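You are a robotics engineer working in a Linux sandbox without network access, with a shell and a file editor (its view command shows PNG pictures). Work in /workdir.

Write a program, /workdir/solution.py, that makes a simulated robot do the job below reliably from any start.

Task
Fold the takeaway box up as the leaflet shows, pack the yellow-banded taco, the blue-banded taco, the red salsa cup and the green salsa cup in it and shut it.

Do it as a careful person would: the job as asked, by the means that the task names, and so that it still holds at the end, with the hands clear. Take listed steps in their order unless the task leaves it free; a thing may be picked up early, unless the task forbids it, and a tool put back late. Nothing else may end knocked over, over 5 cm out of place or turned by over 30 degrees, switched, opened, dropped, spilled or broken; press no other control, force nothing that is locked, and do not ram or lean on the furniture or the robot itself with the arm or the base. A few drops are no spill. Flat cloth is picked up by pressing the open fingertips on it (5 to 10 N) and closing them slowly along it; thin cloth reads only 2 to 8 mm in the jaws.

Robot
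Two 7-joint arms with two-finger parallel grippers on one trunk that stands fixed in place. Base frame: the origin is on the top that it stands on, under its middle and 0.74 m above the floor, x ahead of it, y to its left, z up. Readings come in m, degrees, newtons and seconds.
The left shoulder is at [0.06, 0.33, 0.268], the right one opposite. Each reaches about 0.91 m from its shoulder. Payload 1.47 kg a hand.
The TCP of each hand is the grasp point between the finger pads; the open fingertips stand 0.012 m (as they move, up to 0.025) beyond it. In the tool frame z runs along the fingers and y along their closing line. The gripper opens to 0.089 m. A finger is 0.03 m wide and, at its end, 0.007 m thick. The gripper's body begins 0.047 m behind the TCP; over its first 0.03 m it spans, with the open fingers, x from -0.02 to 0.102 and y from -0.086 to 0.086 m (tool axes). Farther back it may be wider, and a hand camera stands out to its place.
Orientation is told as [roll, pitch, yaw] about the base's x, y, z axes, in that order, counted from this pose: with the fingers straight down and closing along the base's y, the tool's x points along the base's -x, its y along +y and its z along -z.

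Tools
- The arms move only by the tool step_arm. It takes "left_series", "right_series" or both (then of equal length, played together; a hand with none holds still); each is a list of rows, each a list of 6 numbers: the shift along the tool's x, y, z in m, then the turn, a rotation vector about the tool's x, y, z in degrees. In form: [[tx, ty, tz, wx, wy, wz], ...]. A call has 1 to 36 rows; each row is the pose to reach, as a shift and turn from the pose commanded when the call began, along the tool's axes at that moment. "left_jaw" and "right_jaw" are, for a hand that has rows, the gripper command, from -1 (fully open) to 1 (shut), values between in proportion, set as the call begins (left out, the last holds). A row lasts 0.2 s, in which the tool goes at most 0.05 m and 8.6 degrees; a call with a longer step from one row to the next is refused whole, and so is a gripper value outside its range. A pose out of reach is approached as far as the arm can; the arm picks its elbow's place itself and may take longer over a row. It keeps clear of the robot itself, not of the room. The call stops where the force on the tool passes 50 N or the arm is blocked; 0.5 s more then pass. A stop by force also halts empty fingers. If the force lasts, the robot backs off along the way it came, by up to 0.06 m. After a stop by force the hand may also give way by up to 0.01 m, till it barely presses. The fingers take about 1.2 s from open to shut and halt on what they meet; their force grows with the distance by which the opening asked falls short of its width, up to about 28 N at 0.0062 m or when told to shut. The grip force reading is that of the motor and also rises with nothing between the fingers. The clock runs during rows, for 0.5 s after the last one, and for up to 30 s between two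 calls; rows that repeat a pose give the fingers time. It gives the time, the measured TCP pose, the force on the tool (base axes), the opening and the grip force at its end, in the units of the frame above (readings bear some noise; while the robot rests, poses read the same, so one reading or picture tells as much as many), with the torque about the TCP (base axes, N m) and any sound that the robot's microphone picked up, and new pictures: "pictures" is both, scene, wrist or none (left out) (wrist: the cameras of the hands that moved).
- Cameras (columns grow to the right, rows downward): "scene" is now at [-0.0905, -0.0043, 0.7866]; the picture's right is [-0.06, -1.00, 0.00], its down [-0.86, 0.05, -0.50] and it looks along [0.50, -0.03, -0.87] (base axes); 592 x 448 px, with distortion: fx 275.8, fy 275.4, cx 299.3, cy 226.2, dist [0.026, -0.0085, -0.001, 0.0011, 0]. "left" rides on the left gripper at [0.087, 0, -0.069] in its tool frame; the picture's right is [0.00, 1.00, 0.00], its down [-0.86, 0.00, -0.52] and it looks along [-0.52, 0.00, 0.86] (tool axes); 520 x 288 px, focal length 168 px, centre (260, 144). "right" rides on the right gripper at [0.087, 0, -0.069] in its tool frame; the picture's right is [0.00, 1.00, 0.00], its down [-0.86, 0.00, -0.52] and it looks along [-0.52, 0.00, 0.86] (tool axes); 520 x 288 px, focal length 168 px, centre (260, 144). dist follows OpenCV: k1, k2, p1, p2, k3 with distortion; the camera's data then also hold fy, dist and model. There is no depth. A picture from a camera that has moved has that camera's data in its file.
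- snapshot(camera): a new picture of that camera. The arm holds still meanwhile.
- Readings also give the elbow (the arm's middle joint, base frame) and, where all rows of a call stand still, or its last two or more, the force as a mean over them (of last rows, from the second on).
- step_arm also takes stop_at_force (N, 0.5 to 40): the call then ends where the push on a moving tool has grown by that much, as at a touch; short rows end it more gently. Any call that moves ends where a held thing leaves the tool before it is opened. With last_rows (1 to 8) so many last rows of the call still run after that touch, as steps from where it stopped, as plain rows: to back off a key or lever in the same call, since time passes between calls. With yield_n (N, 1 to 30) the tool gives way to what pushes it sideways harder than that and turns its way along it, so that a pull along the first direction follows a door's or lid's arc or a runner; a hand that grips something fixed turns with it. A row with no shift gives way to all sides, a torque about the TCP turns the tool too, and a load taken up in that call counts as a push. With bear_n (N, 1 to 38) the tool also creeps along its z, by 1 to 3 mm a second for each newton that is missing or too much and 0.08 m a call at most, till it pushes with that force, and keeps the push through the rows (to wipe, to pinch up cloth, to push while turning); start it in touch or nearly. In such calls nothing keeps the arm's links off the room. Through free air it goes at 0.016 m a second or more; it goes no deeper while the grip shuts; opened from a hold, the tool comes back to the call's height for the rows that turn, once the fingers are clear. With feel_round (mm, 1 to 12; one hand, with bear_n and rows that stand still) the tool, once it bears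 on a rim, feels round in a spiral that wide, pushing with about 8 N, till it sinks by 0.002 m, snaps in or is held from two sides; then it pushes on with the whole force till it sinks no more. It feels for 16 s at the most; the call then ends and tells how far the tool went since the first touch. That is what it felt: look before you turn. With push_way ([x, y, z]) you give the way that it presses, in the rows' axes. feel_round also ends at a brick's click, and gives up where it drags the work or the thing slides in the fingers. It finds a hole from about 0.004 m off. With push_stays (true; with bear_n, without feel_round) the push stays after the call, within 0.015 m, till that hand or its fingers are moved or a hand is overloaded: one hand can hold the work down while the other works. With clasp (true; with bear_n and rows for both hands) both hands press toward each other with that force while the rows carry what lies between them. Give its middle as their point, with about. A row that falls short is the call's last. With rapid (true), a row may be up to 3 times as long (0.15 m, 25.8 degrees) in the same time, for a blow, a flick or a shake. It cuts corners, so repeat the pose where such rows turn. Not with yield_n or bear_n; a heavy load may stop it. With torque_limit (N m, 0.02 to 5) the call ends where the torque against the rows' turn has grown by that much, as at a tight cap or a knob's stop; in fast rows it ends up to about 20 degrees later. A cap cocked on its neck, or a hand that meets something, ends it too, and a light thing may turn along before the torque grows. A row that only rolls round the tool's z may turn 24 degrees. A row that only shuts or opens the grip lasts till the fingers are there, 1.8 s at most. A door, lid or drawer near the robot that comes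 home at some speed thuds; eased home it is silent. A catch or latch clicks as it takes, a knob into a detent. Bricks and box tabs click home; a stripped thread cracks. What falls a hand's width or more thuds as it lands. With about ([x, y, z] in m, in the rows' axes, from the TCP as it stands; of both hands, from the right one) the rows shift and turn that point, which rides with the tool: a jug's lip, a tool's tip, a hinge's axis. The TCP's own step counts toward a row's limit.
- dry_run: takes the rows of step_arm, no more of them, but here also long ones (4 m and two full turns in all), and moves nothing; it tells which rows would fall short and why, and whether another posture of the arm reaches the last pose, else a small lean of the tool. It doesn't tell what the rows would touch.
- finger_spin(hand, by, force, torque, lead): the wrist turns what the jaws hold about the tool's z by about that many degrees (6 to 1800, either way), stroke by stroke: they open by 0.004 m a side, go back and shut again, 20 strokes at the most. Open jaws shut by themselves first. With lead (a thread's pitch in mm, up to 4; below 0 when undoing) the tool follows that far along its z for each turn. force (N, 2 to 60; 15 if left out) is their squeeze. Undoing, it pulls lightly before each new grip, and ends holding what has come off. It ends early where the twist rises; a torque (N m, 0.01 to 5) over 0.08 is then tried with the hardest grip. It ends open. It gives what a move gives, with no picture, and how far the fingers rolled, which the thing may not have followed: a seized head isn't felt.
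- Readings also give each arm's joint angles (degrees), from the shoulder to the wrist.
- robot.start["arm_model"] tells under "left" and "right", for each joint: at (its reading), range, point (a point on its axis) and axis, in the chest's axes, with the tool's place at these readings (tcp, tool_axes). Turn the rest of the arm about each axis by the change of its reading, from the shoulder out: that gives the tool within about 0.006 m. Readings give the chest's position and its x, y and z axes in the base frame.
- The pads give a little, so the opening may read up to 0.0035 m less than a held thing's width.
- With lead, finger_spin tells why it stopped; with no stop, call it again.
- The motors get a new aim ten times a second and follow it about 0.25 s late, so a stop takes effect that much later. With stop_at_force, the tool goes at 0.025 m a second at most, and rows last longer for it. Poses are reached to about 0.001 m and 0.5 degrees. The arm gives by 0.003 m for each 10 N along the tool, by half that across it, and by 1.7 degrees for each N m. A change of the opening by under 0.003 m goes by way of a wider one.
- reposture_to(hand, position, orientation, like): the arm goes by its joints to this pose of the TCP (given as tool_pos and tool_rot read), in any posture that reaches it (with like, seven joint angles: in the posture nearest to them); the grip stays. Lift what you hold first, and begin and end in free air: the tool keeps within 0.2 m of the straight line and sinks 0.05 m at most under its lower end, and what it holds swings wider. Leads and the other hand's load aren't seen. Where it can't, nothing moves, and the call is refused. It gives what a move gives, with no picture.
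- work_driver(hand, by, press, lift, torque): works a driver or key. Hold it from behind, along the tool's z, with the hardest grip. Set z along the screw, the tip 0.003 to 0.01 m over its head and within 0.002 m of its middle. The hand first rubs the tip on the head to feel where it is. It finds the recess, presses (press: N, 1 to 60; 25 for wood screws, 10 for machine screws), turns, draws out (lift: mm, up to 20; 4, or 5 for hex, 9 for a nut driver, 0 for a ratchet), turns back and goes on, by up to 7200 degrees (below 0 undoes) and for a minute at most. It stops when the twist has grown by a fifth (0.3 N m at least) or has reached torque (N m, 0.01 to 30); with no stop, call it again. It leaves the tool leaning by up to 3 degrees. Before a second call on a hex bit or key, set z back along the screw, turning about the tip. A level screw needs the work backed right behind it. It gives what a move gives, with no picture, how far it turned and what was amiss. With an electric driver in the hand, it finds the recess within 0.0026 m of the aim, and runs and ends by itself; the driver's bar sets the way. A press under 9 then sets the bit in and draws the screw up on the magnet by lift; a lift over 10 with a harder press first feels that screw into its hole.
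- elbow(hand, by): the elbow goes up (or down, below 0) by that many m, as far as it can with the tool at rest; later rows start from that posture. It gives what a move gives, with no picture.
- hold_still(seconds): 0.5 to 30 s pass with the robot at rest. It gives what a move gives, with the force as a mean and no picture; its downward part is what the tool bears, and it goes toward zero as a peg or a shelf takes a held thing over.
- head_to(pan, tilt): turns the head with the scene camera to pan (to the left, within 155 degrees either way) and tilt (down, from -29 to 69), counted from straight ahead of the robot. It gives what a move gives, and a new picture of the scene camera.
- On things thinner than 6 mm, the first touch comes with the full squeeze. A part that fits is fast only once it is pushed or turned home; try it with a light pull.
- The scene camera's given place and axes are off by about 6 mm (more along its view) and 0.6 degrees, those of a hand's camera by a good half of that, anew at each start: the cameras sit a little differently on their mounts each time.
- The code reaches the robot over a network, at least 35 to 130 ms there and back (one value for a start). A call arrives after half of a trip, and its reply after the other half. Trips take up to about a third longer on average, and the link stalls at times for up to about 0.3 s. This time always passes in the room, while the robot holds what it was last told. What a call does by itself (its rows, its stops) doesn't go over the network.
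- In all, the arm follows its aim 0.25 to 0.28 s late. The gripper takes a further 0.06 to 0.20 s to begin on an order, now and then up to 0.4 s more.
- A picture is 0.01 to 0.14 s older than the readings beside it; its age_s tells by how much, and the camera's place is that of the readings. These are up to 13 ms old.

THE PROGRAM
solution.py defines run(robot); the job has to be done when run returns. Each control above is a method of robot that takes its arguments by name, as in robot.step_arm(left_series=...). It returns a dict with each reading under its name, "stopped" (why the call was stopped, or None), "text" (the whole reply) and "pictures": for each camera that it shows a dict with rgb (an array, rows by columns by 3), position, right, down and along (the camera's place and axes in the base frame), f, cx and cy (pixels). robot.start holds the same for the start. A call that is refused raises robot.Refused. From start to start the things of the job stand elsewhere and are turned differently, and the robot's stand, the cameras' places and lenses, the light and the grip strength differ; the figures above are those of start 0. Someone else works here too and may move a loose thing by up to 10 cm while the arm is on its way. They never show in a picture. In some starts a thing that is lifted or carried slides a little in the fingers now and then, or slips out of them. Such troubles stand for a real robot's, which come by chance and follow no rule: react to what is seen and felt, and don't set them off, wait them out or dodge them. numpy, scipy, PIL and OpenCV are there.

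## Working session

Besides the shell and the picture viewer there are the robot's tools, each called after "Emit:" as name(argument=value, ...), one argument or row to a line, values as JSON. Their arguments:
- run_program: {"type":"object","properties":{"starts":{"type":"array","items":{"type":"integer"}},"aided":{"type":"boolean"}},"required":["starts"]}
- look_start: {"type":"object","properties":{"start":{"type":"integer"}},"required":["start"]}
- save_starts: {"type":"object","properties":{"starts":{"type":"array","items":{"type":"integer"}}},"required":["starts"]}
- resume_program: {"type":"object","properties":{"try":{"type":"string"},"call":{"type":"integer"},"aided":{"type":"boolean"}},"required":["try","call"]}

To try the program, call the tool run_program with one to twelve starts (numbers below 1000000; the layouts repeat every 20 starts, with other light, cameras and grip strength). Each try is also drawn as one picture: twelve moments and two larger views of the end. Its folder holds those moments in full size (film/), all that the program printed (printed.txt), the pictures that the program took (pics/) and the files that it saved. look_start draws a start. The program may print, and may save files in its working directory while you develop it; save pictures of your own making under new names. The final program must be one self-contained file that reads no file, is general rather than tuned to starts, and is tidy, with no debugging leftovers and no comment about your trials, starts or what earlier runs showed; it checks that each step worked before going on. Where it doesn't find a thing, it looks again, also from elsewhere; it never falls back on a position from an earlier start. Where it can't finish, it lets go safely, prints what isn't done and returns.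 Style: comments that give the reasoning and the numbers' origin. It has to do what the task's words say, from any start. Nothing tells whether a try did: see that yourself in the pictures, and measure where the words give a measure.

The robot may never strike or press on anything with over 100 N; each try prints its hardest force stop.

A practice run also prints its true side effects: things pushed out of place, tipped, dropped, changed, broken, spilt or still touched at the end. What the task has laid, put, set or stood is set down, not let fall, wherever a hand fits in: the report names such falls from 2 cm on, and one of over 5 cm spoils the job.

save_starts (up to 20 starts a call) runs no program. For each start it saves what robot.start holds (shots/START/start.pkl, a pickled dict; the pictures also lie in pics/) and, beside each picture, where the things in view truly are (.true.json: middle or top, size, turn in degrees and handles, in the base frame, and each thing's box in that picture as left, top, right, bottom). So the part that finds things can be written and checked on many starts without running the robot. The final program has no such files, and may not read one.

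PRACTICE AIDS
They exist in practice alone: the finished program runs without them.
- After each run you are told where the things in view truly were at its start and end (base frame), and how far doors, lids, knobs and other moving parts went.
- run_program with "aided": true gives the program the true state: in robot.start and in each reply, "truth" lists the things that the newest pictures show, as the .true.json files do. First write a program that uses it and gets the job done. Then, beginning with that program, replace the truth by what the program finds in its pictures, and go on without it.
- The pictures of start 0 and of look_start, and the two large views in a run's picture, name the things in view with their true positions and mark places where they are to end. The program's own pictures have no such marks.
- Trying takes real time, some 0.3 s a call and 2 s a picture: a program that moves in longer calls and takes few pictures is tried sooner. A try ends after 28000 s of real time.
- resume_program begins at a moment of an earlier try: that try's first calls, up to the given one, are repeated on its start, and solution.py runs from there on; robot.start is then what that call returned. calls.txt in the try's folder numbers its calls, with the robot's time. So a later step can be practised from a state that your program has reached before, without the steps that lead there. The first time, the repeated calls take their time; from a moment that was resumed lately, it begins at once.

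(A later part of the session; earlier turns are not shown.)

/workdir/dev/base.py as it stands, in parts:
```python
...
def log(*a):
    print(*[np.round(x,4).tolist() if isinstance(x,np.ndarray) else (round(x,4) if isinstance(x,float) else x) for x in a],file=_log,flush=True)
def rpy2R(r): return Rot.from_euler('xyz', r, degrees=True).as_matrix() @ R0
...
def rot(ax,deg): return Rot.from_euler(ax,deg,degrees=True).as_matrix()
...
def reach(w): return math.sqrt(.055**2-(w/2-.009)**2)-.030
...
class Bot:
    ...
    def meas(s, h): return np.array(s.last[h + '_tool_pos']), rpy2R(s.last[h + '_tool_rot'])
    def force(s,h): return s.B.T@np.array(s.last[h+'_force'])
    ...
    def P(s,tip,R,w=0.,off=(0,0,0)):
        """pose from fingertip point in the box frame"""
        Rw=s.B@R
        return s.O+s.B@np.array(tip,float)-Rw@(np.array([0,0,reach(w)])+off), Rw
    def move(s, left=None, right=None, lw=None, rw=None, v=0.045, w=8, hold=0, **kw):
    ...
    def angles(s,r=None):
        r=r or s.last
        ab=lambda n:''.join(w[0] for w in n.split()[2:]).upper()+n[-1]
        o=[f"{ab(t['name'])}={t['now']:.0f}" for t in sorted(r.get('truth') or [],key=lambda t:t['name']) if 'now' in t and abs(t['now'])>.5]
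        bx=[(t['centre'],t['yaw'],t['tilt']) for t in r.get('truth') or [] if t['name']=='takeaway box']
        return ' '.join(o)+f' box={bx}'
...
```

```bash
cd /workdir; R=$(ls -d runs/* | tail -1); cat $R/log.txt
```

```text
frame [0.248, 0.02, 0.0] -3.2397
turn right pred [39.0, 9.0, 7.0, 125.0, -2.0, 47.0, 51.0] got [38.0, 8.7, 8.5, 124.9, -1.9, 46.6, 50.8]
turn left pred [104.0, -18.0, -41.0, 152.0, -17.0, 43.0, -106.0] got [102.5, -18.0, -39.4, 152.3, -16.7, 43.3, -106.5]
hold t 12.0 L [-40.7, 0.0, 2.8] F [-3.5, 1.6, 11.6] w 0.0892 
 [132.0, 6.0] -> [132.6, -25.5, 4.6] F [0.1, 0.6, 1.3] 
 [132.0, 0.5] -> [132.7, -24.9, 0.2] F [0.0, 0.9, 2.2] 
 [115.0, 0.5] -> [119.9, -26.0, 0.6] F [9.4, -1.1, 1.4] 
 [115.0153, 3.0625] -> [119.6, -26.2, 2.7] F [8.2, -2.4, 0.0] FWl=3 box=[([0.246, 0.019, 0.002], 86.0, 0)]
 [114.782, 6.6173] -> [119.3, -26.1, 6.3] F [8.3, -1.2, -1.6] FWl=6 box=[([0.246, 0.019, 0.002], 86.0, 0)]
 [114.3014, 10.1472] -> [118.8, -26.2, 10.0] F [8.4, -1.7, -1.6] FWl=9 box=[([0.246, 0.019, 0.002], 86.0, 0)]
 [113.5756, 13.635] -> [118.4, -26.3, 12.9] F [8.8, -0.9, -1.2] FWl=11 box=[([0.246, 0.019, 0.002], 86.0, 1)]
 [112.0356, 18.7506] -> [116.6, -27.0, 18.3] F [11.1, -2.8, -1.5] BWl=1 FWl=15 box=[([0.245, 0.019, 0.002], 86.0, 1)]
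 [109.1673, 25.2679] -> [108.8, -25.4, 25.0] F [-0.0, -0.9, 0.3] FWl=3 box=[([0.246, 0.019, 0.002], 86.0, 0)]
 [104.3538, 32.7501] -> [103.9, -25.3, 32.2] F [0.2, -0.1, -0.1] FWl=3 box=[([0.246, 0.019, 0.002], 86.0, 0)]
 [100.4004, 28.1273] -> [100.7, -25.0, 28.0] F [-0.5, -0.5, -0.3] FWl=3 box=[([0.246, 0.019, 0.002], 86.0, 0)]
top 60 [88.2321, 39.4711] -> [87.3, -25.8, 38.7] F [0.2, 0.0, -0.4] FWl=3 box=[([0.246, 0.019, 0.002], 86.0, 0)]
  later [125.0, 15.0] -> [123.2, -24.4, 14.7] F [0.6, 0.7, 0.1] FWl=3 box=[([0.246, 0.019, 0.002], 86.0, 0)]
```

```bash
cd /workdir; cat dev/base.py > solution.py; cat >> solution.py <<'EOF'
def run(robot):
    b = Bot(robot); log(list(robot.start.keys())); b.O=np.array([.246,.019,0]); b.B=rot('z',-4)
    R=rpy2R([0,0,180]); w=0; off=np.array([-.015,0,0]); Y=-.025
    def pt():
        p,Rm=b.meas('right'); return np.round(1000*b.B.T@(p+Rm@(np.array([0,0,reach(b.last['right_width'])])+off)-b.O),1)
    def go(*pts,t='',**k):
        b.move(right=[b.P([x,Y,z],R,w,off) for x,z in pts],rw=w,**k); log(t,np.array(pts[-1])*1000,'->',pt(),'F',np.round(b.force('right'),1),b.angles() if 'pictures' in k else '')
    def arc(a,r=.054,o=0):
        A=math.radians(a); return (.064+r*math.cos(A)+o*math.sin(A),.0015+r*math.sin(A)-o*math.cos(A))
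    go((.132,.015),(.132,.006),hold=8); go((.132,.001),hold=2,v=.003)
    go((.117,.001),v=.004,hold=5)
    for a in (10,20,30,40):
        go(arc(a,.053,.004),v=.004,hold=5,pictures='wrist')
    go((.127,.01),v=.01,hold=8,pictures='wrist',t='  rel')
    for top in (45,60,90,110,125):
        go(*[arc(a,.045,.002) for a in range(25,top+1,5)],hold=8,pictures='wrist',t=f'top {top}')
        if abs(b.th['front wall']['now'])<10: break
        go(*[arc(a,.045,.002) for a in range(top,top-60,-10) if a>20],(.125,.015),hold=8,pictures='wrist',t='  rel')
    go((.125,.015),hold=30,pictures='both',t='  later')
    r=robot.hold_still(seconds=20)
    go((.125,.015),pictures='both',t='  later')
EOF
```

```text
(no output)
```

Emit:
resume_program(
  try="013_start13",
  call=17,
  aided=true,
)

```text
start 13: the program ran to its end; ended at 133 s after 21 calls; force stops 0; side effects: order box is still touched; picture: runs/014_start13/film.png
truly, at the start (base frame, m): takeaway box middle [0.248, 0.02, 0.002], turned 87.0 degrees; yellow-banded taco middle [0.28, -0.264, 0.014], turned 170.0 degrees; takeaway box inside top [0.244, 0.02, 0.003], turned 87.0 degrees; blue-banded taco middle [0.095, -0.182, 0.014], turned 42.0 degrees; red salsa cup middle [0.234, 0.329, 0.015], turned -84.0 degrees; green salsa cup middle [0.302, 0.304, 0.015], turned -5.0 degrees; takeaway box left front ear middle [0.332, -0.108, 0.002], turned to -0.0 degrees (shut 90.0, open 0.0); takeaway box front wall middle [0.34, 0.015, 0.002], turned to 0.0 degrees (shut 90.0, open 0.0); takeaway box right front ear middle [0.346, 0.138, 0.002], turned to -0.0 degrees (shut 90.0, open 0.0); takeaway box right inner wall middle [0.259, 0.212, 0.002], turned to 0.0 degrees (shut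 90.0, open 0.0); takeaway box right wall top middle [0.257, 0.18, 0.002], turned to 0.0 degrees (shut 90.0, open 0.0); takeaway box right outer wall middle [0.255, 0.147, 0.002], turned to 0.0 degrees (shut 90.0, open 0.0); takeaway box left outer wall middle [0.241, -0.107, 0.002], turned to 0.0 degrees (shut 90.0, open 0.0); takeaway box left wall top middle [0.239, -0.139, 0.002], turned to 0.0 degrees (shut 90.0, open 0.0); takeaway box left inner wall middle [0.237, -0.171, 0.002], turned to 0.0 degrees (shut 90.0, open 0.0); takeaway box right back ear middle [0.163, 0.149, 0.002], turned to 0.0 degrees (shut 90.0, open 0.0)
truly, at the end (base frame, m): takeaway box middle [0.242, 0.019, 0.002], turned 85.0 degrees; yellow-banded taco middle [0.28, -0.264, 0.014], turned 170.0 degrees; blue-banded taco middle [0.095, -0.182, 0.014], turned 42.0 degrees; red salsa cup middle [0.234, 0.329, 0.015], turned -84.0 degrees; green salsa cup middle [0.302, 0.304, 0.015], turned -5.0 degrees; takeaway box back wall middle [0.149, 0.027, 0.002], turned to 0.0 degrees (shut 90.0, open 0.0); takeaway box front wall middle [0.319, 0.012, 0.027], turned to 62.0 degrees (shut 90.0, open 0.0); takeaway box left front ear middle [0.308, -0.111, 0.026], turned to -0.0 degrees (shut 90.0, open 0.0); takeaway box left outer wall middle [0.231, -0.108, 0.002], turned to 0.0 degrees (shut 90.0, open 0.0); takeaway box right outer wall middle [0.252, 0.146, 0.002], turned to 0.1 degrees (shut 90.0, open 0.0); takeaway box left back ear middle [0.14, -0.097, 0.002], turned to 0.0 degrees (shut 90.0, open 0.0); takeaway box right back ear middle [0.161, 0.149, 0.002], turned to 0.0 degrees (shut 90.0, open 0.0); takeaway box lid middle [0.058, 0.034, 0.002], turned to -0.0 degrees (shut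 90.0, open 0.0); takeaway box right front ear middle [0.329, 0.135, 0.026], turned to -0.0 degrees (shut 90.0, open 0.0); takeaway box left wall top middle [0.228, -0.141, 0.002], turned to -0.0 degrees (shut 90.0, open 0.0); takeaway box right wall top middle [0.255, 0.178, 0.002], turned to -0.0 degrees (shut 90.0, open 0.0)
truly, parts that move: takeaway box left front ear turns from 90 (shut) to 0 (open) degrees: -0 at the start, -0 to -0 on the way, -0 at the end; takeaway box front wall turns from 90 (shut) to 0 (open) degrees: 0 at the start, 0 to 114.1 on the way, 62 at the end; takeaway box right front ear turns from 90 (shut) to 0 (open) degrees: -0 at the start, -0 to -0 on the way, -0 at the end; takeaway box right inner wall turns from 90 (shut) to 0 (open) degrees: 0 at the start, 0 to 0 on the way, 0 at the end; takeaway box right wall top turns from 90 (shut) to 0 (open) degrees: 0 at the start, 0 to 0 on the way, -0 at the end; takeaway box right outer wall turns from 90 (shut) to 0 (open) degrees: 0 at the start, 0 to 0.2 on the way, 0.1 at the end; takeaway box left outer wall turns from 90 (shut) to 0 (open) degrees: 0 at the start, 0 to 0.1 on the way, 0 at the end; takeaway box left wall top turns from 90 (shut) to 0 (open) degrees: 0 at the start, 0 to 0 on the way, -0 at the end
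```

```bash
cd /workdir; R=$(ls -d runs/* | tail -1); cat $R/log.txt
```

```text
['stopped', 'text', 't', 'left_tool_pos', 'left_tool_rot', 'left_force', 'left_mean force', 'left_ft_torque', 'left_width', 'left_grasp_force', 'left_joint angles', 'left_elbow', 'right_tool_pos', 'right_tool_rot', 'right_force', 'right_mean force', 'right_ft_torque', 'right_width', 'right_grasp_force', 'right_joint angles', 'right_elbow', "right joints allow a turn about the tool's z of", 'chest position', 'chest axes', 'head pan, tilt', 'truth', 'pictures', 'arm_model']
 [132.0, 6.0] -> [131.7, -25.2, 5.7] F [-0.4, 0.5, -1.0] 
 [132.0, 1.0] -> [132.5, -24.9, 1.1] F [0.1, 0.6, 0.5] 
 [117.0, 1.0] -> [123.0, -25.4, 2.8] F [6.8, -1.3, -0.3] 
 [116.8894, 6.7641] -> [122.0, -25.7, 7.1] F [8.3, -0.8, -1.4] FWl=10 box=[([0.247, 0.018, 0.002], 86.0, 0)]
 [115.1718, 15.8683] -> [120.2, -25.9, 15.9] F [6.6, -0.4, -1.2] FWl=17 box=[([0.247, 0.018, 0.002], 86.0, 0)]
 [111.8993, 24.5359] -> [117.6, -26.1, 23.9] F [6.1, 0.3, -2.5] BWl=1 FWl=25 box=[([0.247, 0.018, 0.002], 86.0, 1)]
 [107.1715, 32.5036] -> [112.0, -26.2, 32.7] F [5.9, 0.9, -1.5] FWl=36 box=[([0.247, 0.018, 0.002], 86.0, 0)]
  rel [127.0, 10.0] -> [128.0, -25.7, 9.2] F [0.6, 1.0, 1.0] FWl=15 box=[([0.247, 0.018, 0.002], 86.0, 0)]
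top 45 [97.234, 31.9056] -> [105.4, -25.9, 35.5] F [10.1, -3.1, 4.4] FWl=41 box=[([0.243, 0.019, 0.002], 86.0, 0)]
  rel [125.0, 15.0] -> [125.4, -26.2, 14.9] F [-0.8, -0.1, 0.1] FWl=19 box=[([0.244, 0.019, 0.002], 86.0, 0)]
top 60 [88.2321, 39.4711] -> [94.1, -24.9, 42.7] F [7.1, -1.1, 2.7] FWl=54 box=[([0.241, 0.019, 0.002], 85.0, 0)]
  rel [125.0, 15.0] -> [125.6, -25.5, 14.3] F [-0.6, 0.1, 0.9] FWl=26 box=[([0.241, 0.019, 0.002], 85.0, 0)]
top 90 [66.0, 46.5] -> [68.6, -25.7, 47.4] F [2.3, -0.0, 0.6] FWl=82 box=[([0.241, 0.019, 0.002], 85.0, 0)]
  rel [125.0, 15.0] -> [124.9, -26.6, 13.2] F [-0.1, -0.1, -0.3] FWl=42 box=[([0.241, 0.019, 0.002], 85.0, 0)]
top 110 [50.4885, 44.4702] -> [53.3, -24.6, 46.1] F [4.1, 0.8, 1.5] FWl=99 box=[([0.241, 0.019, 0.002], 85.0, 0)]
  rel [125.0, 15.0] -> [125.1, -26.3, 15.2] F [0.3, 0.8, 0.0] FWl=52 box=[([0.241, 0.019, 0.002], 85.0, 0)]
top 125 [39.8274, 39.509] -> [43.1, -24.1, 40.7] F [1.8, -1.5, 3.9] FWl=114 box=[([0.241, 0.019, 0.002], 85.0, 0)]
  rel [125.0, 15.0] -> [125.8, -25.6, 14.5] F [0.4, 0.0, 0.5] FWl=62 box=[([0.242, 0.019, 0.002], 85.0, 0)]
  later [125.0, 15.0] -> [125.8, -25.6, 14.5] F [0.5, 0.3, 0.3] FWl=62 box=[([0.242, 0.019, 0.002], 85.0, 0)]
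  later [125.0, 15.0] -> [125.8, -25.6, 14.5] F [0.4, -0.5, -0.5] FWl=62 box=[([0.242, 0.019, 0.002], 85.0, 0)]
```

```bash
cd /workdir; cat > dev/rect.py <<'EOF'
import numpy as np, cv2, json, math
def load(f):
    c=json.load(open(f.replace('.png','.json'))); c={k:(np.array(v) if isinstance(v,list) else v) for k,v in c.items()}
    c['rgb']=cv2.imread(f)[:,:,::-1].copy(); return c
def proj(c,P):
    d=P-c['position']; x=d@c['right']; y=d@c['down']; z=d@c['along']; x=x/z; y=y/z
    if 'dist' in c:
        k1,k2,p1,p2,k3=c['dist']; r=x*x+y*y; s=1+k1*r+k2*r*r+k3*r**3
        x,y=x*s+2*p1*x*y+p2*(r+2*x*x), y*s+p1*(r+2*y*y)+2*p2*x*y
    return np.stack([c['cx']+c['f']*x,c['cy']+c.get('fy',c['f'])*y],-1)
def rect(c,O,a,xr,yr,res,z=.003):
    X,Y=np.meshgrid(np.arange(xr[0],xr[1],res),np.arange(yr[0],yr[1],res),indexing='ij')
    ca,sa=math.cos(a),math.sin(a)
    P=np.stack([O[0]+ca*X-sa*Y,O[1]+sa*X+ca*Y,0*X+z],-1); uv=proj(c,P).astype(np.float32)
    return cv2.remap(c['rgb'],uv[...,0],uv[...,1],cv2.INTER_CUBIC)
EOF
python3 - <<'EOF'
import sys; sys.path.insert(0,'dev')
from rect import *
import glob
# hinge data in the box frame, averaged over all starts
acc={}
for s in range(20):
    th={}
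    for c in ['scene','left','right']:
        for t in json.load(open(f'shots/{s}/pics/000_{c}.true.json'))['things']: th.setdefault(t['name'],t)
    O=np.array(th['takeaway box']['centre']); a=math.radians(th['takeaway box']['yaw']-90)
    B=np.array([[math.cos(a),-math.sin(a),0],[math.sin(a),math.cos(a),0],[0,0,1]])
    for n,t in th.items():
        if 'pivot' in t:
            for k in ('pivot','centre'):
                v=B.T@(np.array(t[k])-O); v[1]=abs(v[1]) if 'left' in n or 'right' in n else v[1]
                acc.setdefault((n.replace('left ','').replace('right ','')[13:],k),[]).append(v)
for k,v in sorted(acc.items()): print(k,len(v),np.round(np.mean(v,0)*1000,1))
ims=[]
for f,xr,yr in (('006',(-.16,.135),(-.02,.235)),('008',(-.31,-.015),(-.02,.235))):
    c=load(f'runs/002_start0/pics/{f}_left.png'); res=.0003
    im=rect(c,(.2768,.0384),math.radians(-10.3),xr,yr,res).copy()
    for x in np.arange(-.32,.15,.02):
        r=int((x-xr[0])/res); cv2.line(im,(0,r),(2000,r),(0,0,255),1); cv2.putText(im,f'{x*1000:.0f}',(0,r),0,.45,(255,255,0))
    for y in np.arange(-.02,.24,.02):
        r=int((y-yr[0])/res); cv2.line(im,(r,0),(r,2000),(0,0,255),1); cv2.putText(im,f'{y*1000:.0f}',(r,12),0,.45,(255,255,0))
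    ims.append(im[:983])
cv2.imwrite('/tmp/a.png',np.hstack(ims)[:,:,::-1])
EOF
```

```text
('back ear', 'centre') 18 [-91.8 123.4   0. ]
('back ear', 'pivot') 18 [-93.8  94.7   0. ]
('back wall', 'centre') 5 [-93.2   0.    0. ]
('back wall', 'pivot') 5 [-63.9   0.1   0. ]
('front ear', 'centre') 40 [ 91.7 123.4   0. ]
('front ear', 'pivot') 40 [93.7 95.   0. ]
('front wall', 'centre') 20 [92.6 -0.   0. ]
('front wall', 'pivot') 20 [64.   0.1  0. ]
('inner wall', 'centre') 35 [ -0.  191.7   0. ]
('inner wall', 'pivot') 35 [ -0.  163.1   0. ]
('lid wing', 'centre') 2 [-186.5  107.3    0. ]
('lid wing', 'pivot') 2 [-183.1   86.     0. ]
('outer wall', 'centre') 36 [-1.000e-01  1.274e+02  0.000e+00]
('outer wall', 'pivot') 36 [-0.  98.3  0. ]
('wall top', 'centre') 37 [-1.000e-01  1.599e+02  0.000e+00]
('wall top', 'pivot') 37 [-1.000e-01  1.562e+02  0.000e+00]
```

View /tmp/a.png

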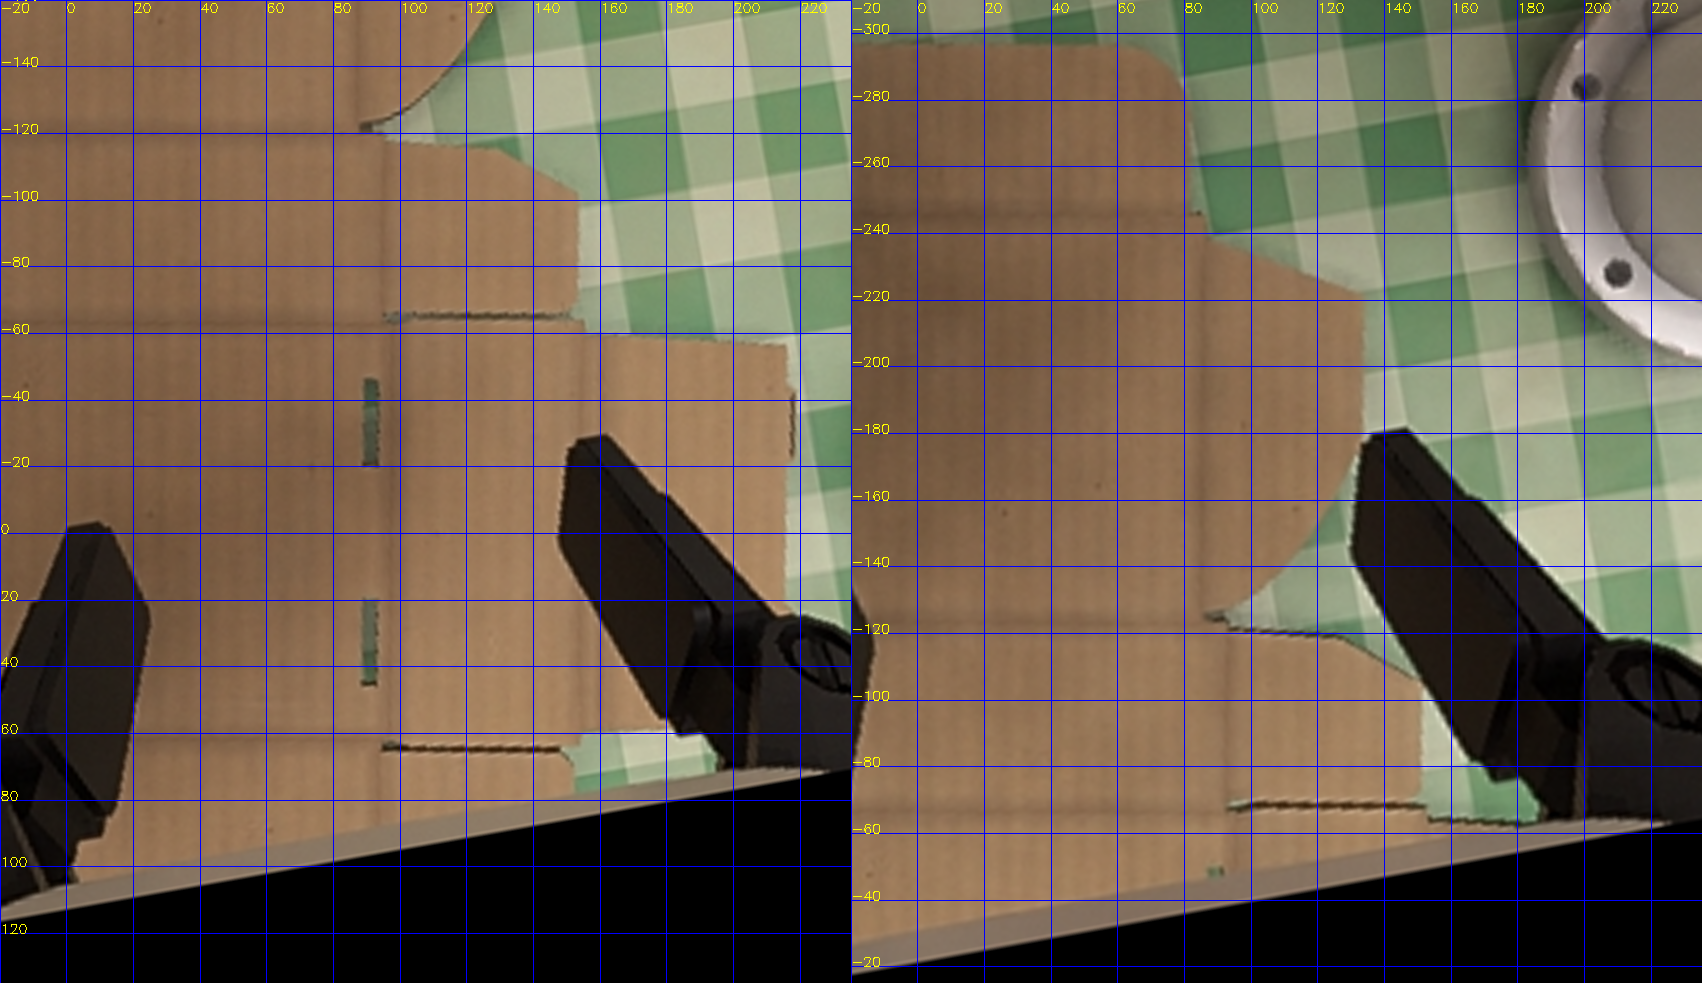

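```bash
cd /workdir; python3 - <<'EOF'
import sys; sys.path.insert(0,'dev')
from rect import *
import pickle
def ray(c,u,v):
    d=c['along']+c['right']*(u-c['cx'])/c['f']+c['down']*(v-c['cy'])/c['f']; return c['position'],d/np.linalg.norm(d)
def tri(*rs):
    A=sum(np.eye(3)-np.outer(d,d) for p,d in rs); b=sum((np.eye(3)-np.outer(d,d))@p for p,d in rs); return np.linalg.solve(A,b)
c8=load('runs/002_start0/pics/008_left.png'); c9=load('runs/002_start0/pics/009_left.png')
print(c8['position'],c9['position'])
print('block top +Y front',tri(ray(c8,94,125),ray(c9,181,133)))
print('block top -Y front',tri(ray(c8,3,122),ray(c9,148,133)))
ims=[]
for s in range(20):
    d=pickle.load(open(f'shots/{s}/start.pkl','rb')); c=d['pictures']['scene']
    im=rect(c,(0,0),0,(-.15,.5),(-.62,.62),.003,0)[::-1,::-1].copy()
    for x in (0,.4): r=int((.5-x)/.003); cv2.line(im,(0,r),(500,r),(255,0,0),1)
    cv2.circle(im,(int(.62/.003),int(.5/.003)),3,(255,255,0),-1)
    cv2.putText(im,str(s),(5,20),0,.7,(255,255,0),2); ims.append(im)
cv2.imwrite('/tmp/a.png',np.vstack([np.hstack(ims[i:i+4]) for i in range(0,20,4)])[:,:,::-1])
EOF
```

```text
[0.0799 0.1202 0.1998] [0.0798 0.1387 0.3501]
block top +Y front [0.07028242 0.02144652 0.09945904]
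block top -Y front [ 0.06989472 -0.02341924  0.10558374]
```

View /tmp/a.png

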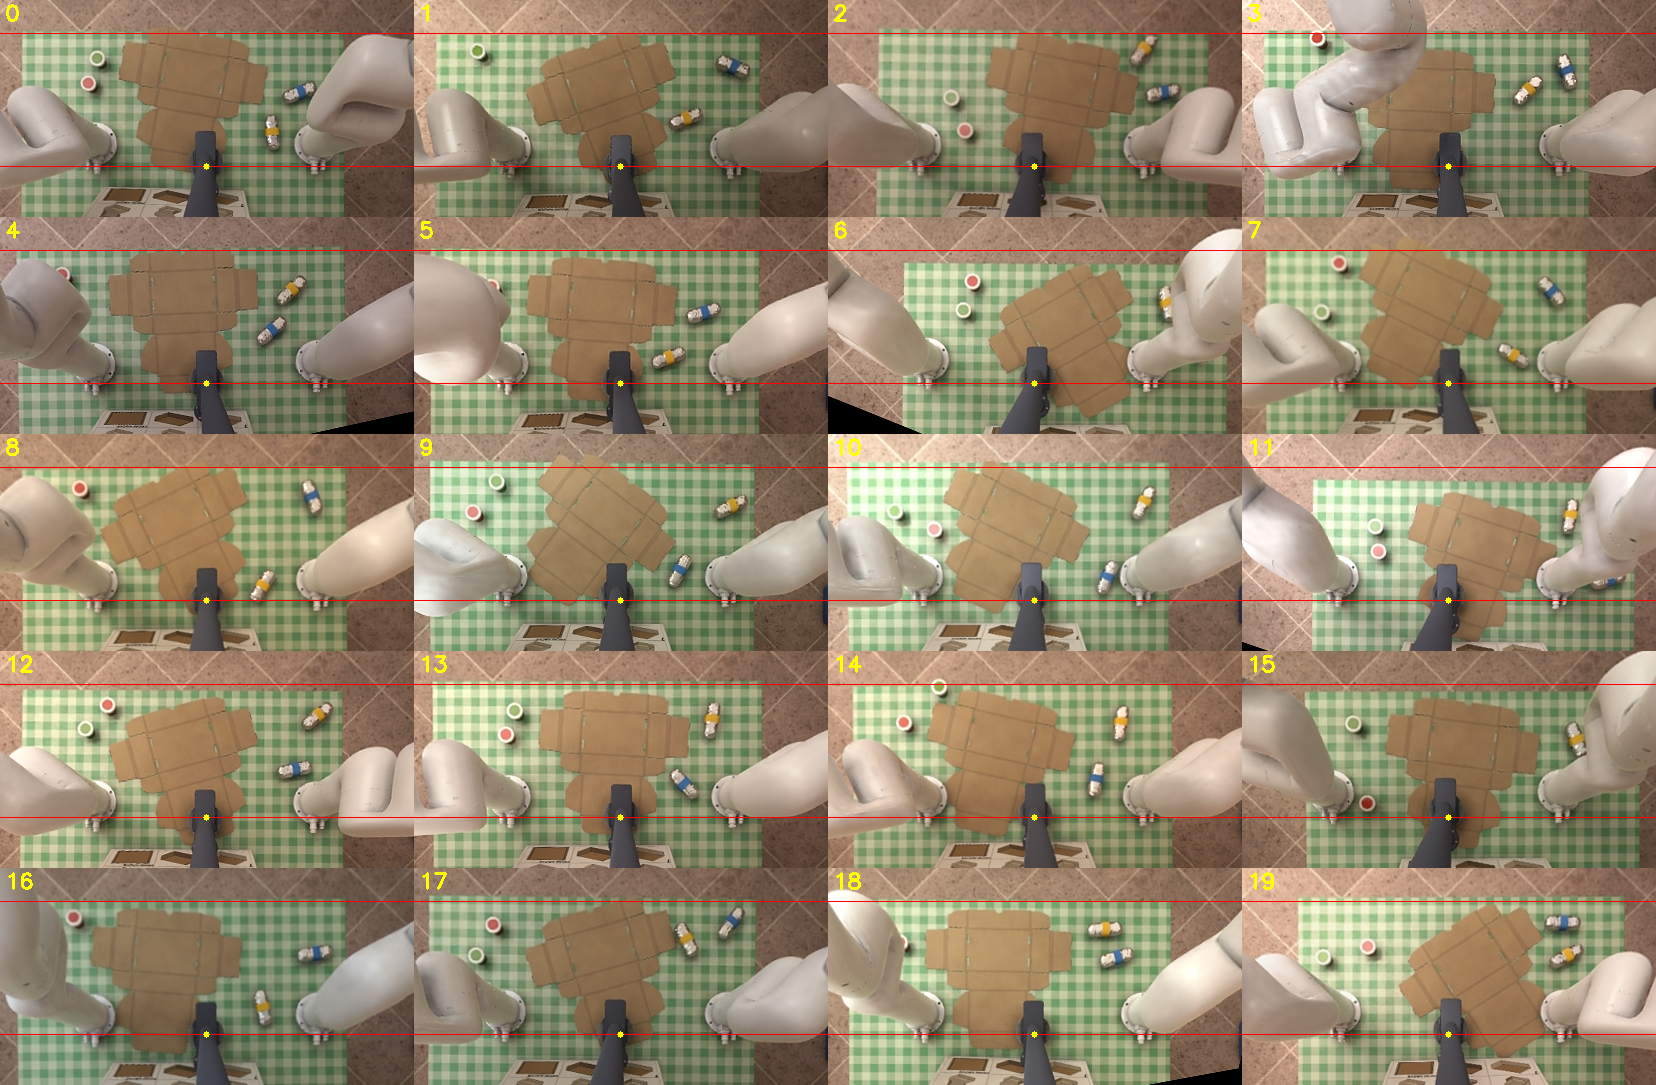

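```bash
cd /workdir; python3 - <<'EOF'
import sys; sys.path.insert(0,'dev')
from rect import *
import pickle
for s in range(20):
    d=pickle.load(open(f'shots/{s}/start.pkl','rb')); c=d['pictures']['scene']
    im=rect(c,(0,0),0,(.25,.5),(-.45,.45),.002,0).astype(float)
    a=(im[...,1]-im[...,0])/(im[...,1]+im[...,0]+1)
    g=a>0.02
    pts=[(-.45+j*.002,.25+.002*np.nonzero(g[:,j])[0].max()) for j in range(g.shape[1]) if g[:,j].any()]
    pts=np.array(pts); best=None
    for sl in np.arange(-.1,.1,.002):
        r=pts[:,1]-sl*pts[:,0]
        for o in np.arange(.3,.46,.001):
            n=(abs(r-o)<.003).sum()
            if best is None or n>best[0]: best=(n,sl,o)
    print(s,best[0],'yaw %.1f edge %.3f'%(-math.degrees(best[1]),best[2]))
EOF
```

```text
0 314 yaw 0.1 edge 0.402
1 330 yaw -0.1 edge 0.391
2 286 yaw -0.8 edge 0.403
3 256 yaw -0.1 edge 0.403
4 340 yaw 0.7 edge 0.402
5 336 yaw -0.2 edge 0.398
6 375 yaw -0.3 edge 0.356
7 275 yaw 0.1 edge 0.396
8 241 yaw 0.6 edge 0.394
9 329 yaw -0.8 edge 0.411
10 391 yaw -0.1 edge 0.411
11 403 yaw -0.7 edge 0.355
12 318 yaw -0.1 edge 0.377
13 349 yaw 0.1 edge 0.404
14 315 yaw 0.6 edge 0.394
15 392 yaw 0.1 edge 0.374
16 431 yaw 0.6 edge 0.402
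17 365 yaw -0.8 edge 0.406
18 410 yaw -0.3 edge 0.400
19 339 yaw 0.2 edge 0.407
```

```bash
cd /workdir; ls; ls dev runs; cat dev/base.py; cat dev/mont.py dev/rect.py
```

```text
dev
pics
runs
shots
solution.py
start0
dev:
base.py
mont.py
rect.py

runs:
002_start0
003_start0
004_start0
005_start13
006_start13
007_start13
008_start13
009_start13
010_start13
011_start13
012_start13
013_start13
014_start13
import numpy as np, cv2, math, pickle, json
from scipy.spatial.transform import Rotation as Rot, Slerp
R0 = np.diag([-1., 1., -1.])
HANDS=('left','right')
_log=open('log.txt','w')
def log(*a):
    print(*[np.round(x,4).tolist() if isinstance(x,np.ndarray) else (round(x,4) if isinstance(x,float) else x) for x in a],file=_log,flush=True)
def rpy2R(r): return Rot.from_euler('xyz', r, degrees=True).as_matrix() @ R0
def R2rpy(R): return Rot.from_matrix(R @ R0).as_euler('xyz', degrees=True)
def rot(ax,deg): return Rot.from_euler(ax,deg,degrees=True).as_matrix()
def unit(v):
    v = np.asarray(v, float); return v / np.linalg.norm(v)
def Rzx(z, x):
    z = unit(z); x = np.asarray(x, float); x = unit(x - z * (x @ z))
    return np.column_stack([x, np.cross(z, x), z])
def reach(w): return math.sqrt(.055**2-(w/2-.009)**2)-.030
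def jaw_of(w): return float(np.clip(1-2*w/.089,-1,1))
class Bot:
    def __init__(s, robot):
        s.r = robot; s.last = robot.start
        s.cmd = {h: s.meas(h) for h in HANDS}
        s.O=np.zeros(3); s.B=np.eye(3); s.th={}
    def meas(s, h): return np.array(s.last[h + '_tool_pos']), rpy2R(s.last[h + '_tool_rot'])
    def force(s,h): return s.B.T@np.array(s.last[h+'_force'])
    def tip(s,h):
        p,R=s.meas(h); return s.B.T@(p+R[:,2]*reach(s.last[h+'_width'])-s.O)
    def P(s,tip,R,w=0.,off=(0,0,0)):
        """pose from fingertip point in the box frame"""
        Rw=s.B@R
        return s.O+s.B@np.array(tip,float)-Rw@(np.array([0,0,reach(w)])+off), Rw
    def move(s, left=None, right=None, lw=None, rw=None, v=0.045, w=8, hold=0, **kw):
        paths={h:p for h,p in (('left',left),('right',right)) if p is not None}
        paths={h:[s.cmd[h]]+(p if isinstance(p,list) else [p]) for h,p in paths.items()}
        m=max(len(p) for p in paths.values())
        for p in paths.values(): p+= [p[-1]]*(m-len(p))
        dense={h:[] for h in paths}
        for i in range(1,m):
            n=1
            for p in paths.values():
                n=max(n,math.ceil(np.linalg.norm(p[i][0]-p[i-1][0])/v-1e-6),math.ceil(np.degrees(Rot.from_matrix(p[i-1][1].T@p[i][1]).magnitude())/w-1e-6))
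            for h,p in paths.items():
                rv=Rot.from_matrix(p[i-1][1].T@p[i][1]).as_rotvec()
                dense[h]+=[(p[i-1][0]+(p[i][0]-p[i-1][0])*k/n,p[i-1][1]@Rot.from_rotvec(rv*k/n).as_matrix()) for k in range(1,n+1)]
        for d in dense.values(): d+=[d[-1]]*hold
        N=len(next(iter(dense.values()))); pics=kw.pop('pictures',None)
        for i in range(0,N,36):
            a=dict(kw)
            for h,d in dense.items():
                p0,Ra=s.cmd[h]
                a[h+'_series']=[list(Ra.T@(p-p0))+list(Rot.from_matrix(Ra.T@R).as_rotvec(degrees=True)) for p,R in d[i:i+36]]
                ww=lw if h=='left' else rw
                if ww is not None: a[h+'_jaw']=jaw_of(ww)
            if pics and i+36>=N: a['pictures']=pics
            s.last=s.r.step_arm(**a)
            for h,d in dense.items(): s.cmd[h]=d[i:i+36][-1]
            extra=[l for l in s.last['text'].split('\n') if not l.startswith(('t:','left_','right_','chest','head','left joints','right joints','stops so far'))]
            if extra: log('   !!',extra)
            if s.last['stopped']:
                for h in dense: s.cmd[h]=s.meas(h)
                break
        s.note(s.last)
        return s.last
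    def note(s,r):
        for t in r.get('truth') or []: s.th[t['name'].replace('takeaway box ','')]=t
    def repo(s, h, pose, like=None):
        kw = {} if like is None else {'like': list(map(float,like))}
        s.last = s.r.reposture_to(hand=h, position=list(map(float,pose[0])), orientation=list(map(float,R2rpy(pose[1]))), **kw); s.cmd[h] = pose
        return s.last
    def frame(s):
        t=s.th['takeaway box']; s.O=np.array([t['centre'][0],t['centre'][1],0.])
        a=math.radians(t['yaw']-90)
        est=[]
        for n,sg in (('right inner wall',1),('left inner wall',-1)):
            if n in s.th and s.th[n]['now']<1:
                d=(np.array(s.th[n]['handles'][0])-s.O)*sg; est.append(math.atan2(-d[0],d[1]))
        if len(est)==2 and abs(np.mean(est)-a)<.012: a=np.mean(est)
        s.B=rot('z',math.degrees(a)); log('frame',s.O,math.degrees(a))
    def angles(s,r=None):
        r=r or s.last
        ab=lambda n:''.join(w[0] for w in n.split()[2:]).upper()+n[-1]
        o=[f"{ab(t['name'])}={t['now']:.0f}" for t in sorted(r.get('truth') or [],key=lambda t:t['name']) if 'now' in t and abs(t['now'])>.5]
        bx=[(t['centre'],t['yaw'],t['tilt']) for t in r.get('truth') or [] if t['name']=='takeaway box']
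        return ' '.join(o)+f' box={bx}'
    def st(s,tag,*hs):
        log(tag,'t',s.last['t'],*[x for h in hs for x in (h[0].upper(),np.round(s.tip(h)*1000,1),'F',np.round(s.force(h),1),'w',s.last[h+'_width'])], s.angles() if s.last.get('pictures') else '')
class Kin:
    def __init__(s, start, h):
        m=start['arm_model'][h]; C=np.array(start['chest axes']).T; c=np.array(start['chest position'])
        s.at=np.radians(m['at']); s.lo,s.hi=np.radians(m['range']).T
        s.pt=np.array(m['point'])@C.T+c; s.ax=np.array([unit(C@a) for a in m['axis']])
        s.tcp=C@m['tcp']+c; s.Rt=Rot.from_matrix(C@np.array(m['tool_axes']).T).as_matrix()
    def fk(s,q):
        R=np.eye(3); t=np.zeros(3); pts=[]; axs=[]
        steps=Rot.from_rotvec(s.ax*(q-s.at)[:,None]).as_matrix()
        for p,a,S in zip(s.pt,s.ax,steps):
            pts.append(R@p+t); axs.append(R@a); t=t+R@(p-S@p); R=R@S
        return R@s.tcp+t,R@s.Rt,np.array(pts),np.array(axs)
    def track(s,q,pose,pull=None,n=60):
        q=q.copy()
        for i in range(n):
            p,R,pts,axs=s.fk(q)
            e=np.r_[pose[0]-p,.3*Rot.from_matrix(pose[1]@R.T).as_rotvec()]
            J=np.vstack([np.cross(axs,p-pts).T,.3*axs.T]); Ji=J.T@np.linalg.inv(J@J.T+1e-5*np.eye(6))
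            d=Ji@e
            if pull is not None: d=d+.5*(np.eye(7)-Ji@J)@(pull-q)*np.array([1,1,1,1,1,1,1])
            m=np.abs(d).max(); q+=d*min(1,.2/max(m,1e-9))
            if m<1e-4: break
        return q
def turn(b,h,pose,**kw):
    """go to the pose, turning the way round that keeps joint 7 in range"""
    k=Kin(b.r.start,h); q=np.radians(b.last[h+'_joint angles']); p0,Ra=b.cmd[h]
    D=Ra.T@pose[1]; z=D[:,2]; ax=np.cross([0,0,1],z); n=np.linalg.norm(ax)
    sw=ax/n*math.atan2(n,z[2]) if n>1e-9 else np.zeros(3)
    tw=Rot.from_matrix(Rot.from_rotvec(sw).as_matrix().T@D).as_rotvec()[2]
    best=None
    for t in (tw,tw-2*math.pi*np.sign(tw)):
        path=[(p0+(pose[0]-p0)*f,Ra@Rot.from_rotvec(sw*f).as_matrix()@Rot.from_rotvec([0,0,t*f]).as_matrix()) for f in np.linspace(0,1,2+int(abs(t)/.5))[1:]]
        qq=q
        for P in path: qq=k.track(qq,P)
        c=max(0,abs(qq[6])-math.radians(168))*100+abs(t)
        if best is None or c<best[0]: best=(c,path,qq)
    r=b.move(**{h:best[1]},**kw); log('turn',h,'pred',np.degrees(best[2]).round(),'got',r[h+'_joint angles'])
    return r
import sys
from PIL import Image, ImageDraw
def mont(files, out, cols=2, scale=1.0):
    ims=[Image.open(f).convert('RGB') for f in files]
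    ims=[im.resize((int(im.width*scale),int(im.height*scale)),Image.LANCZOS) for im in ims]
    w=max(i.width for i in ims); h=max(i.height for i in ims)
    W=Image.new('RGB',(w*cols,h*((len(ims)+cols-1)//cols)))
    for i,im in enumerate(ims):
        ImageDraw.Draw(im).text((3,3),files[i].split('/')[-1],fill=(255,255,0)); W.paste(im,((i%cols)*w,(i//cols)*h))
    W.save(out)
if __name__=='__main__': mont(sys.argv[4:],sys.argv[1],int(sys.argv[2]),float(sys.argv[3]))
import numpy as np, cv2, json, math
def load(f):
    c=json.load(open(f.replace('.png','.json'))); c={k:(np.array(v) if isinstance(v,list) else v) for k,v in c.items()}
    c['rgb']=cv2.imread(f)[:,:,::-1].copy(); return c
def proj(c,P):
    d=P-c['position']; x=d@c['right']; y=d@c['down']; z=d@c['along']; x=x/z; y=y/z
    if 'dist' in c:
        k1,k2,p1,p2,k3=c['dist']; r=x*x+y*y; s=1+k1*r+k2*r*r+k3*r**3
        x,y=x*s+2*p1*x*y+p2*(r+2*x*x), y*s+p1*(r+2*y*y)+2*p2*x*y
    return np.stack([c['cx']+c['f']*x,c['cy']+c.get('fy',c['f'])*y],-1)
def rect(c,O,a,xr,yr,res,z=.003):
    X,Y=np.meshgrid(np.arange(xr[0],xr[1],res),np.arange(yr[0],yr[1],res),indexing='ij')
    ca,sa=math.cos(a),math.sin(a)
    P=np.stack([O[0]+ca*X-sa*Y,O[1]+sa*X+ca*Y,0*X+z],-1); uv=proj(c,P).astype(np.float32)
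    return cv2.remap(c['rgb'],uv[...,0],uv[...,1],cv2.INTER_CUBIC)
```

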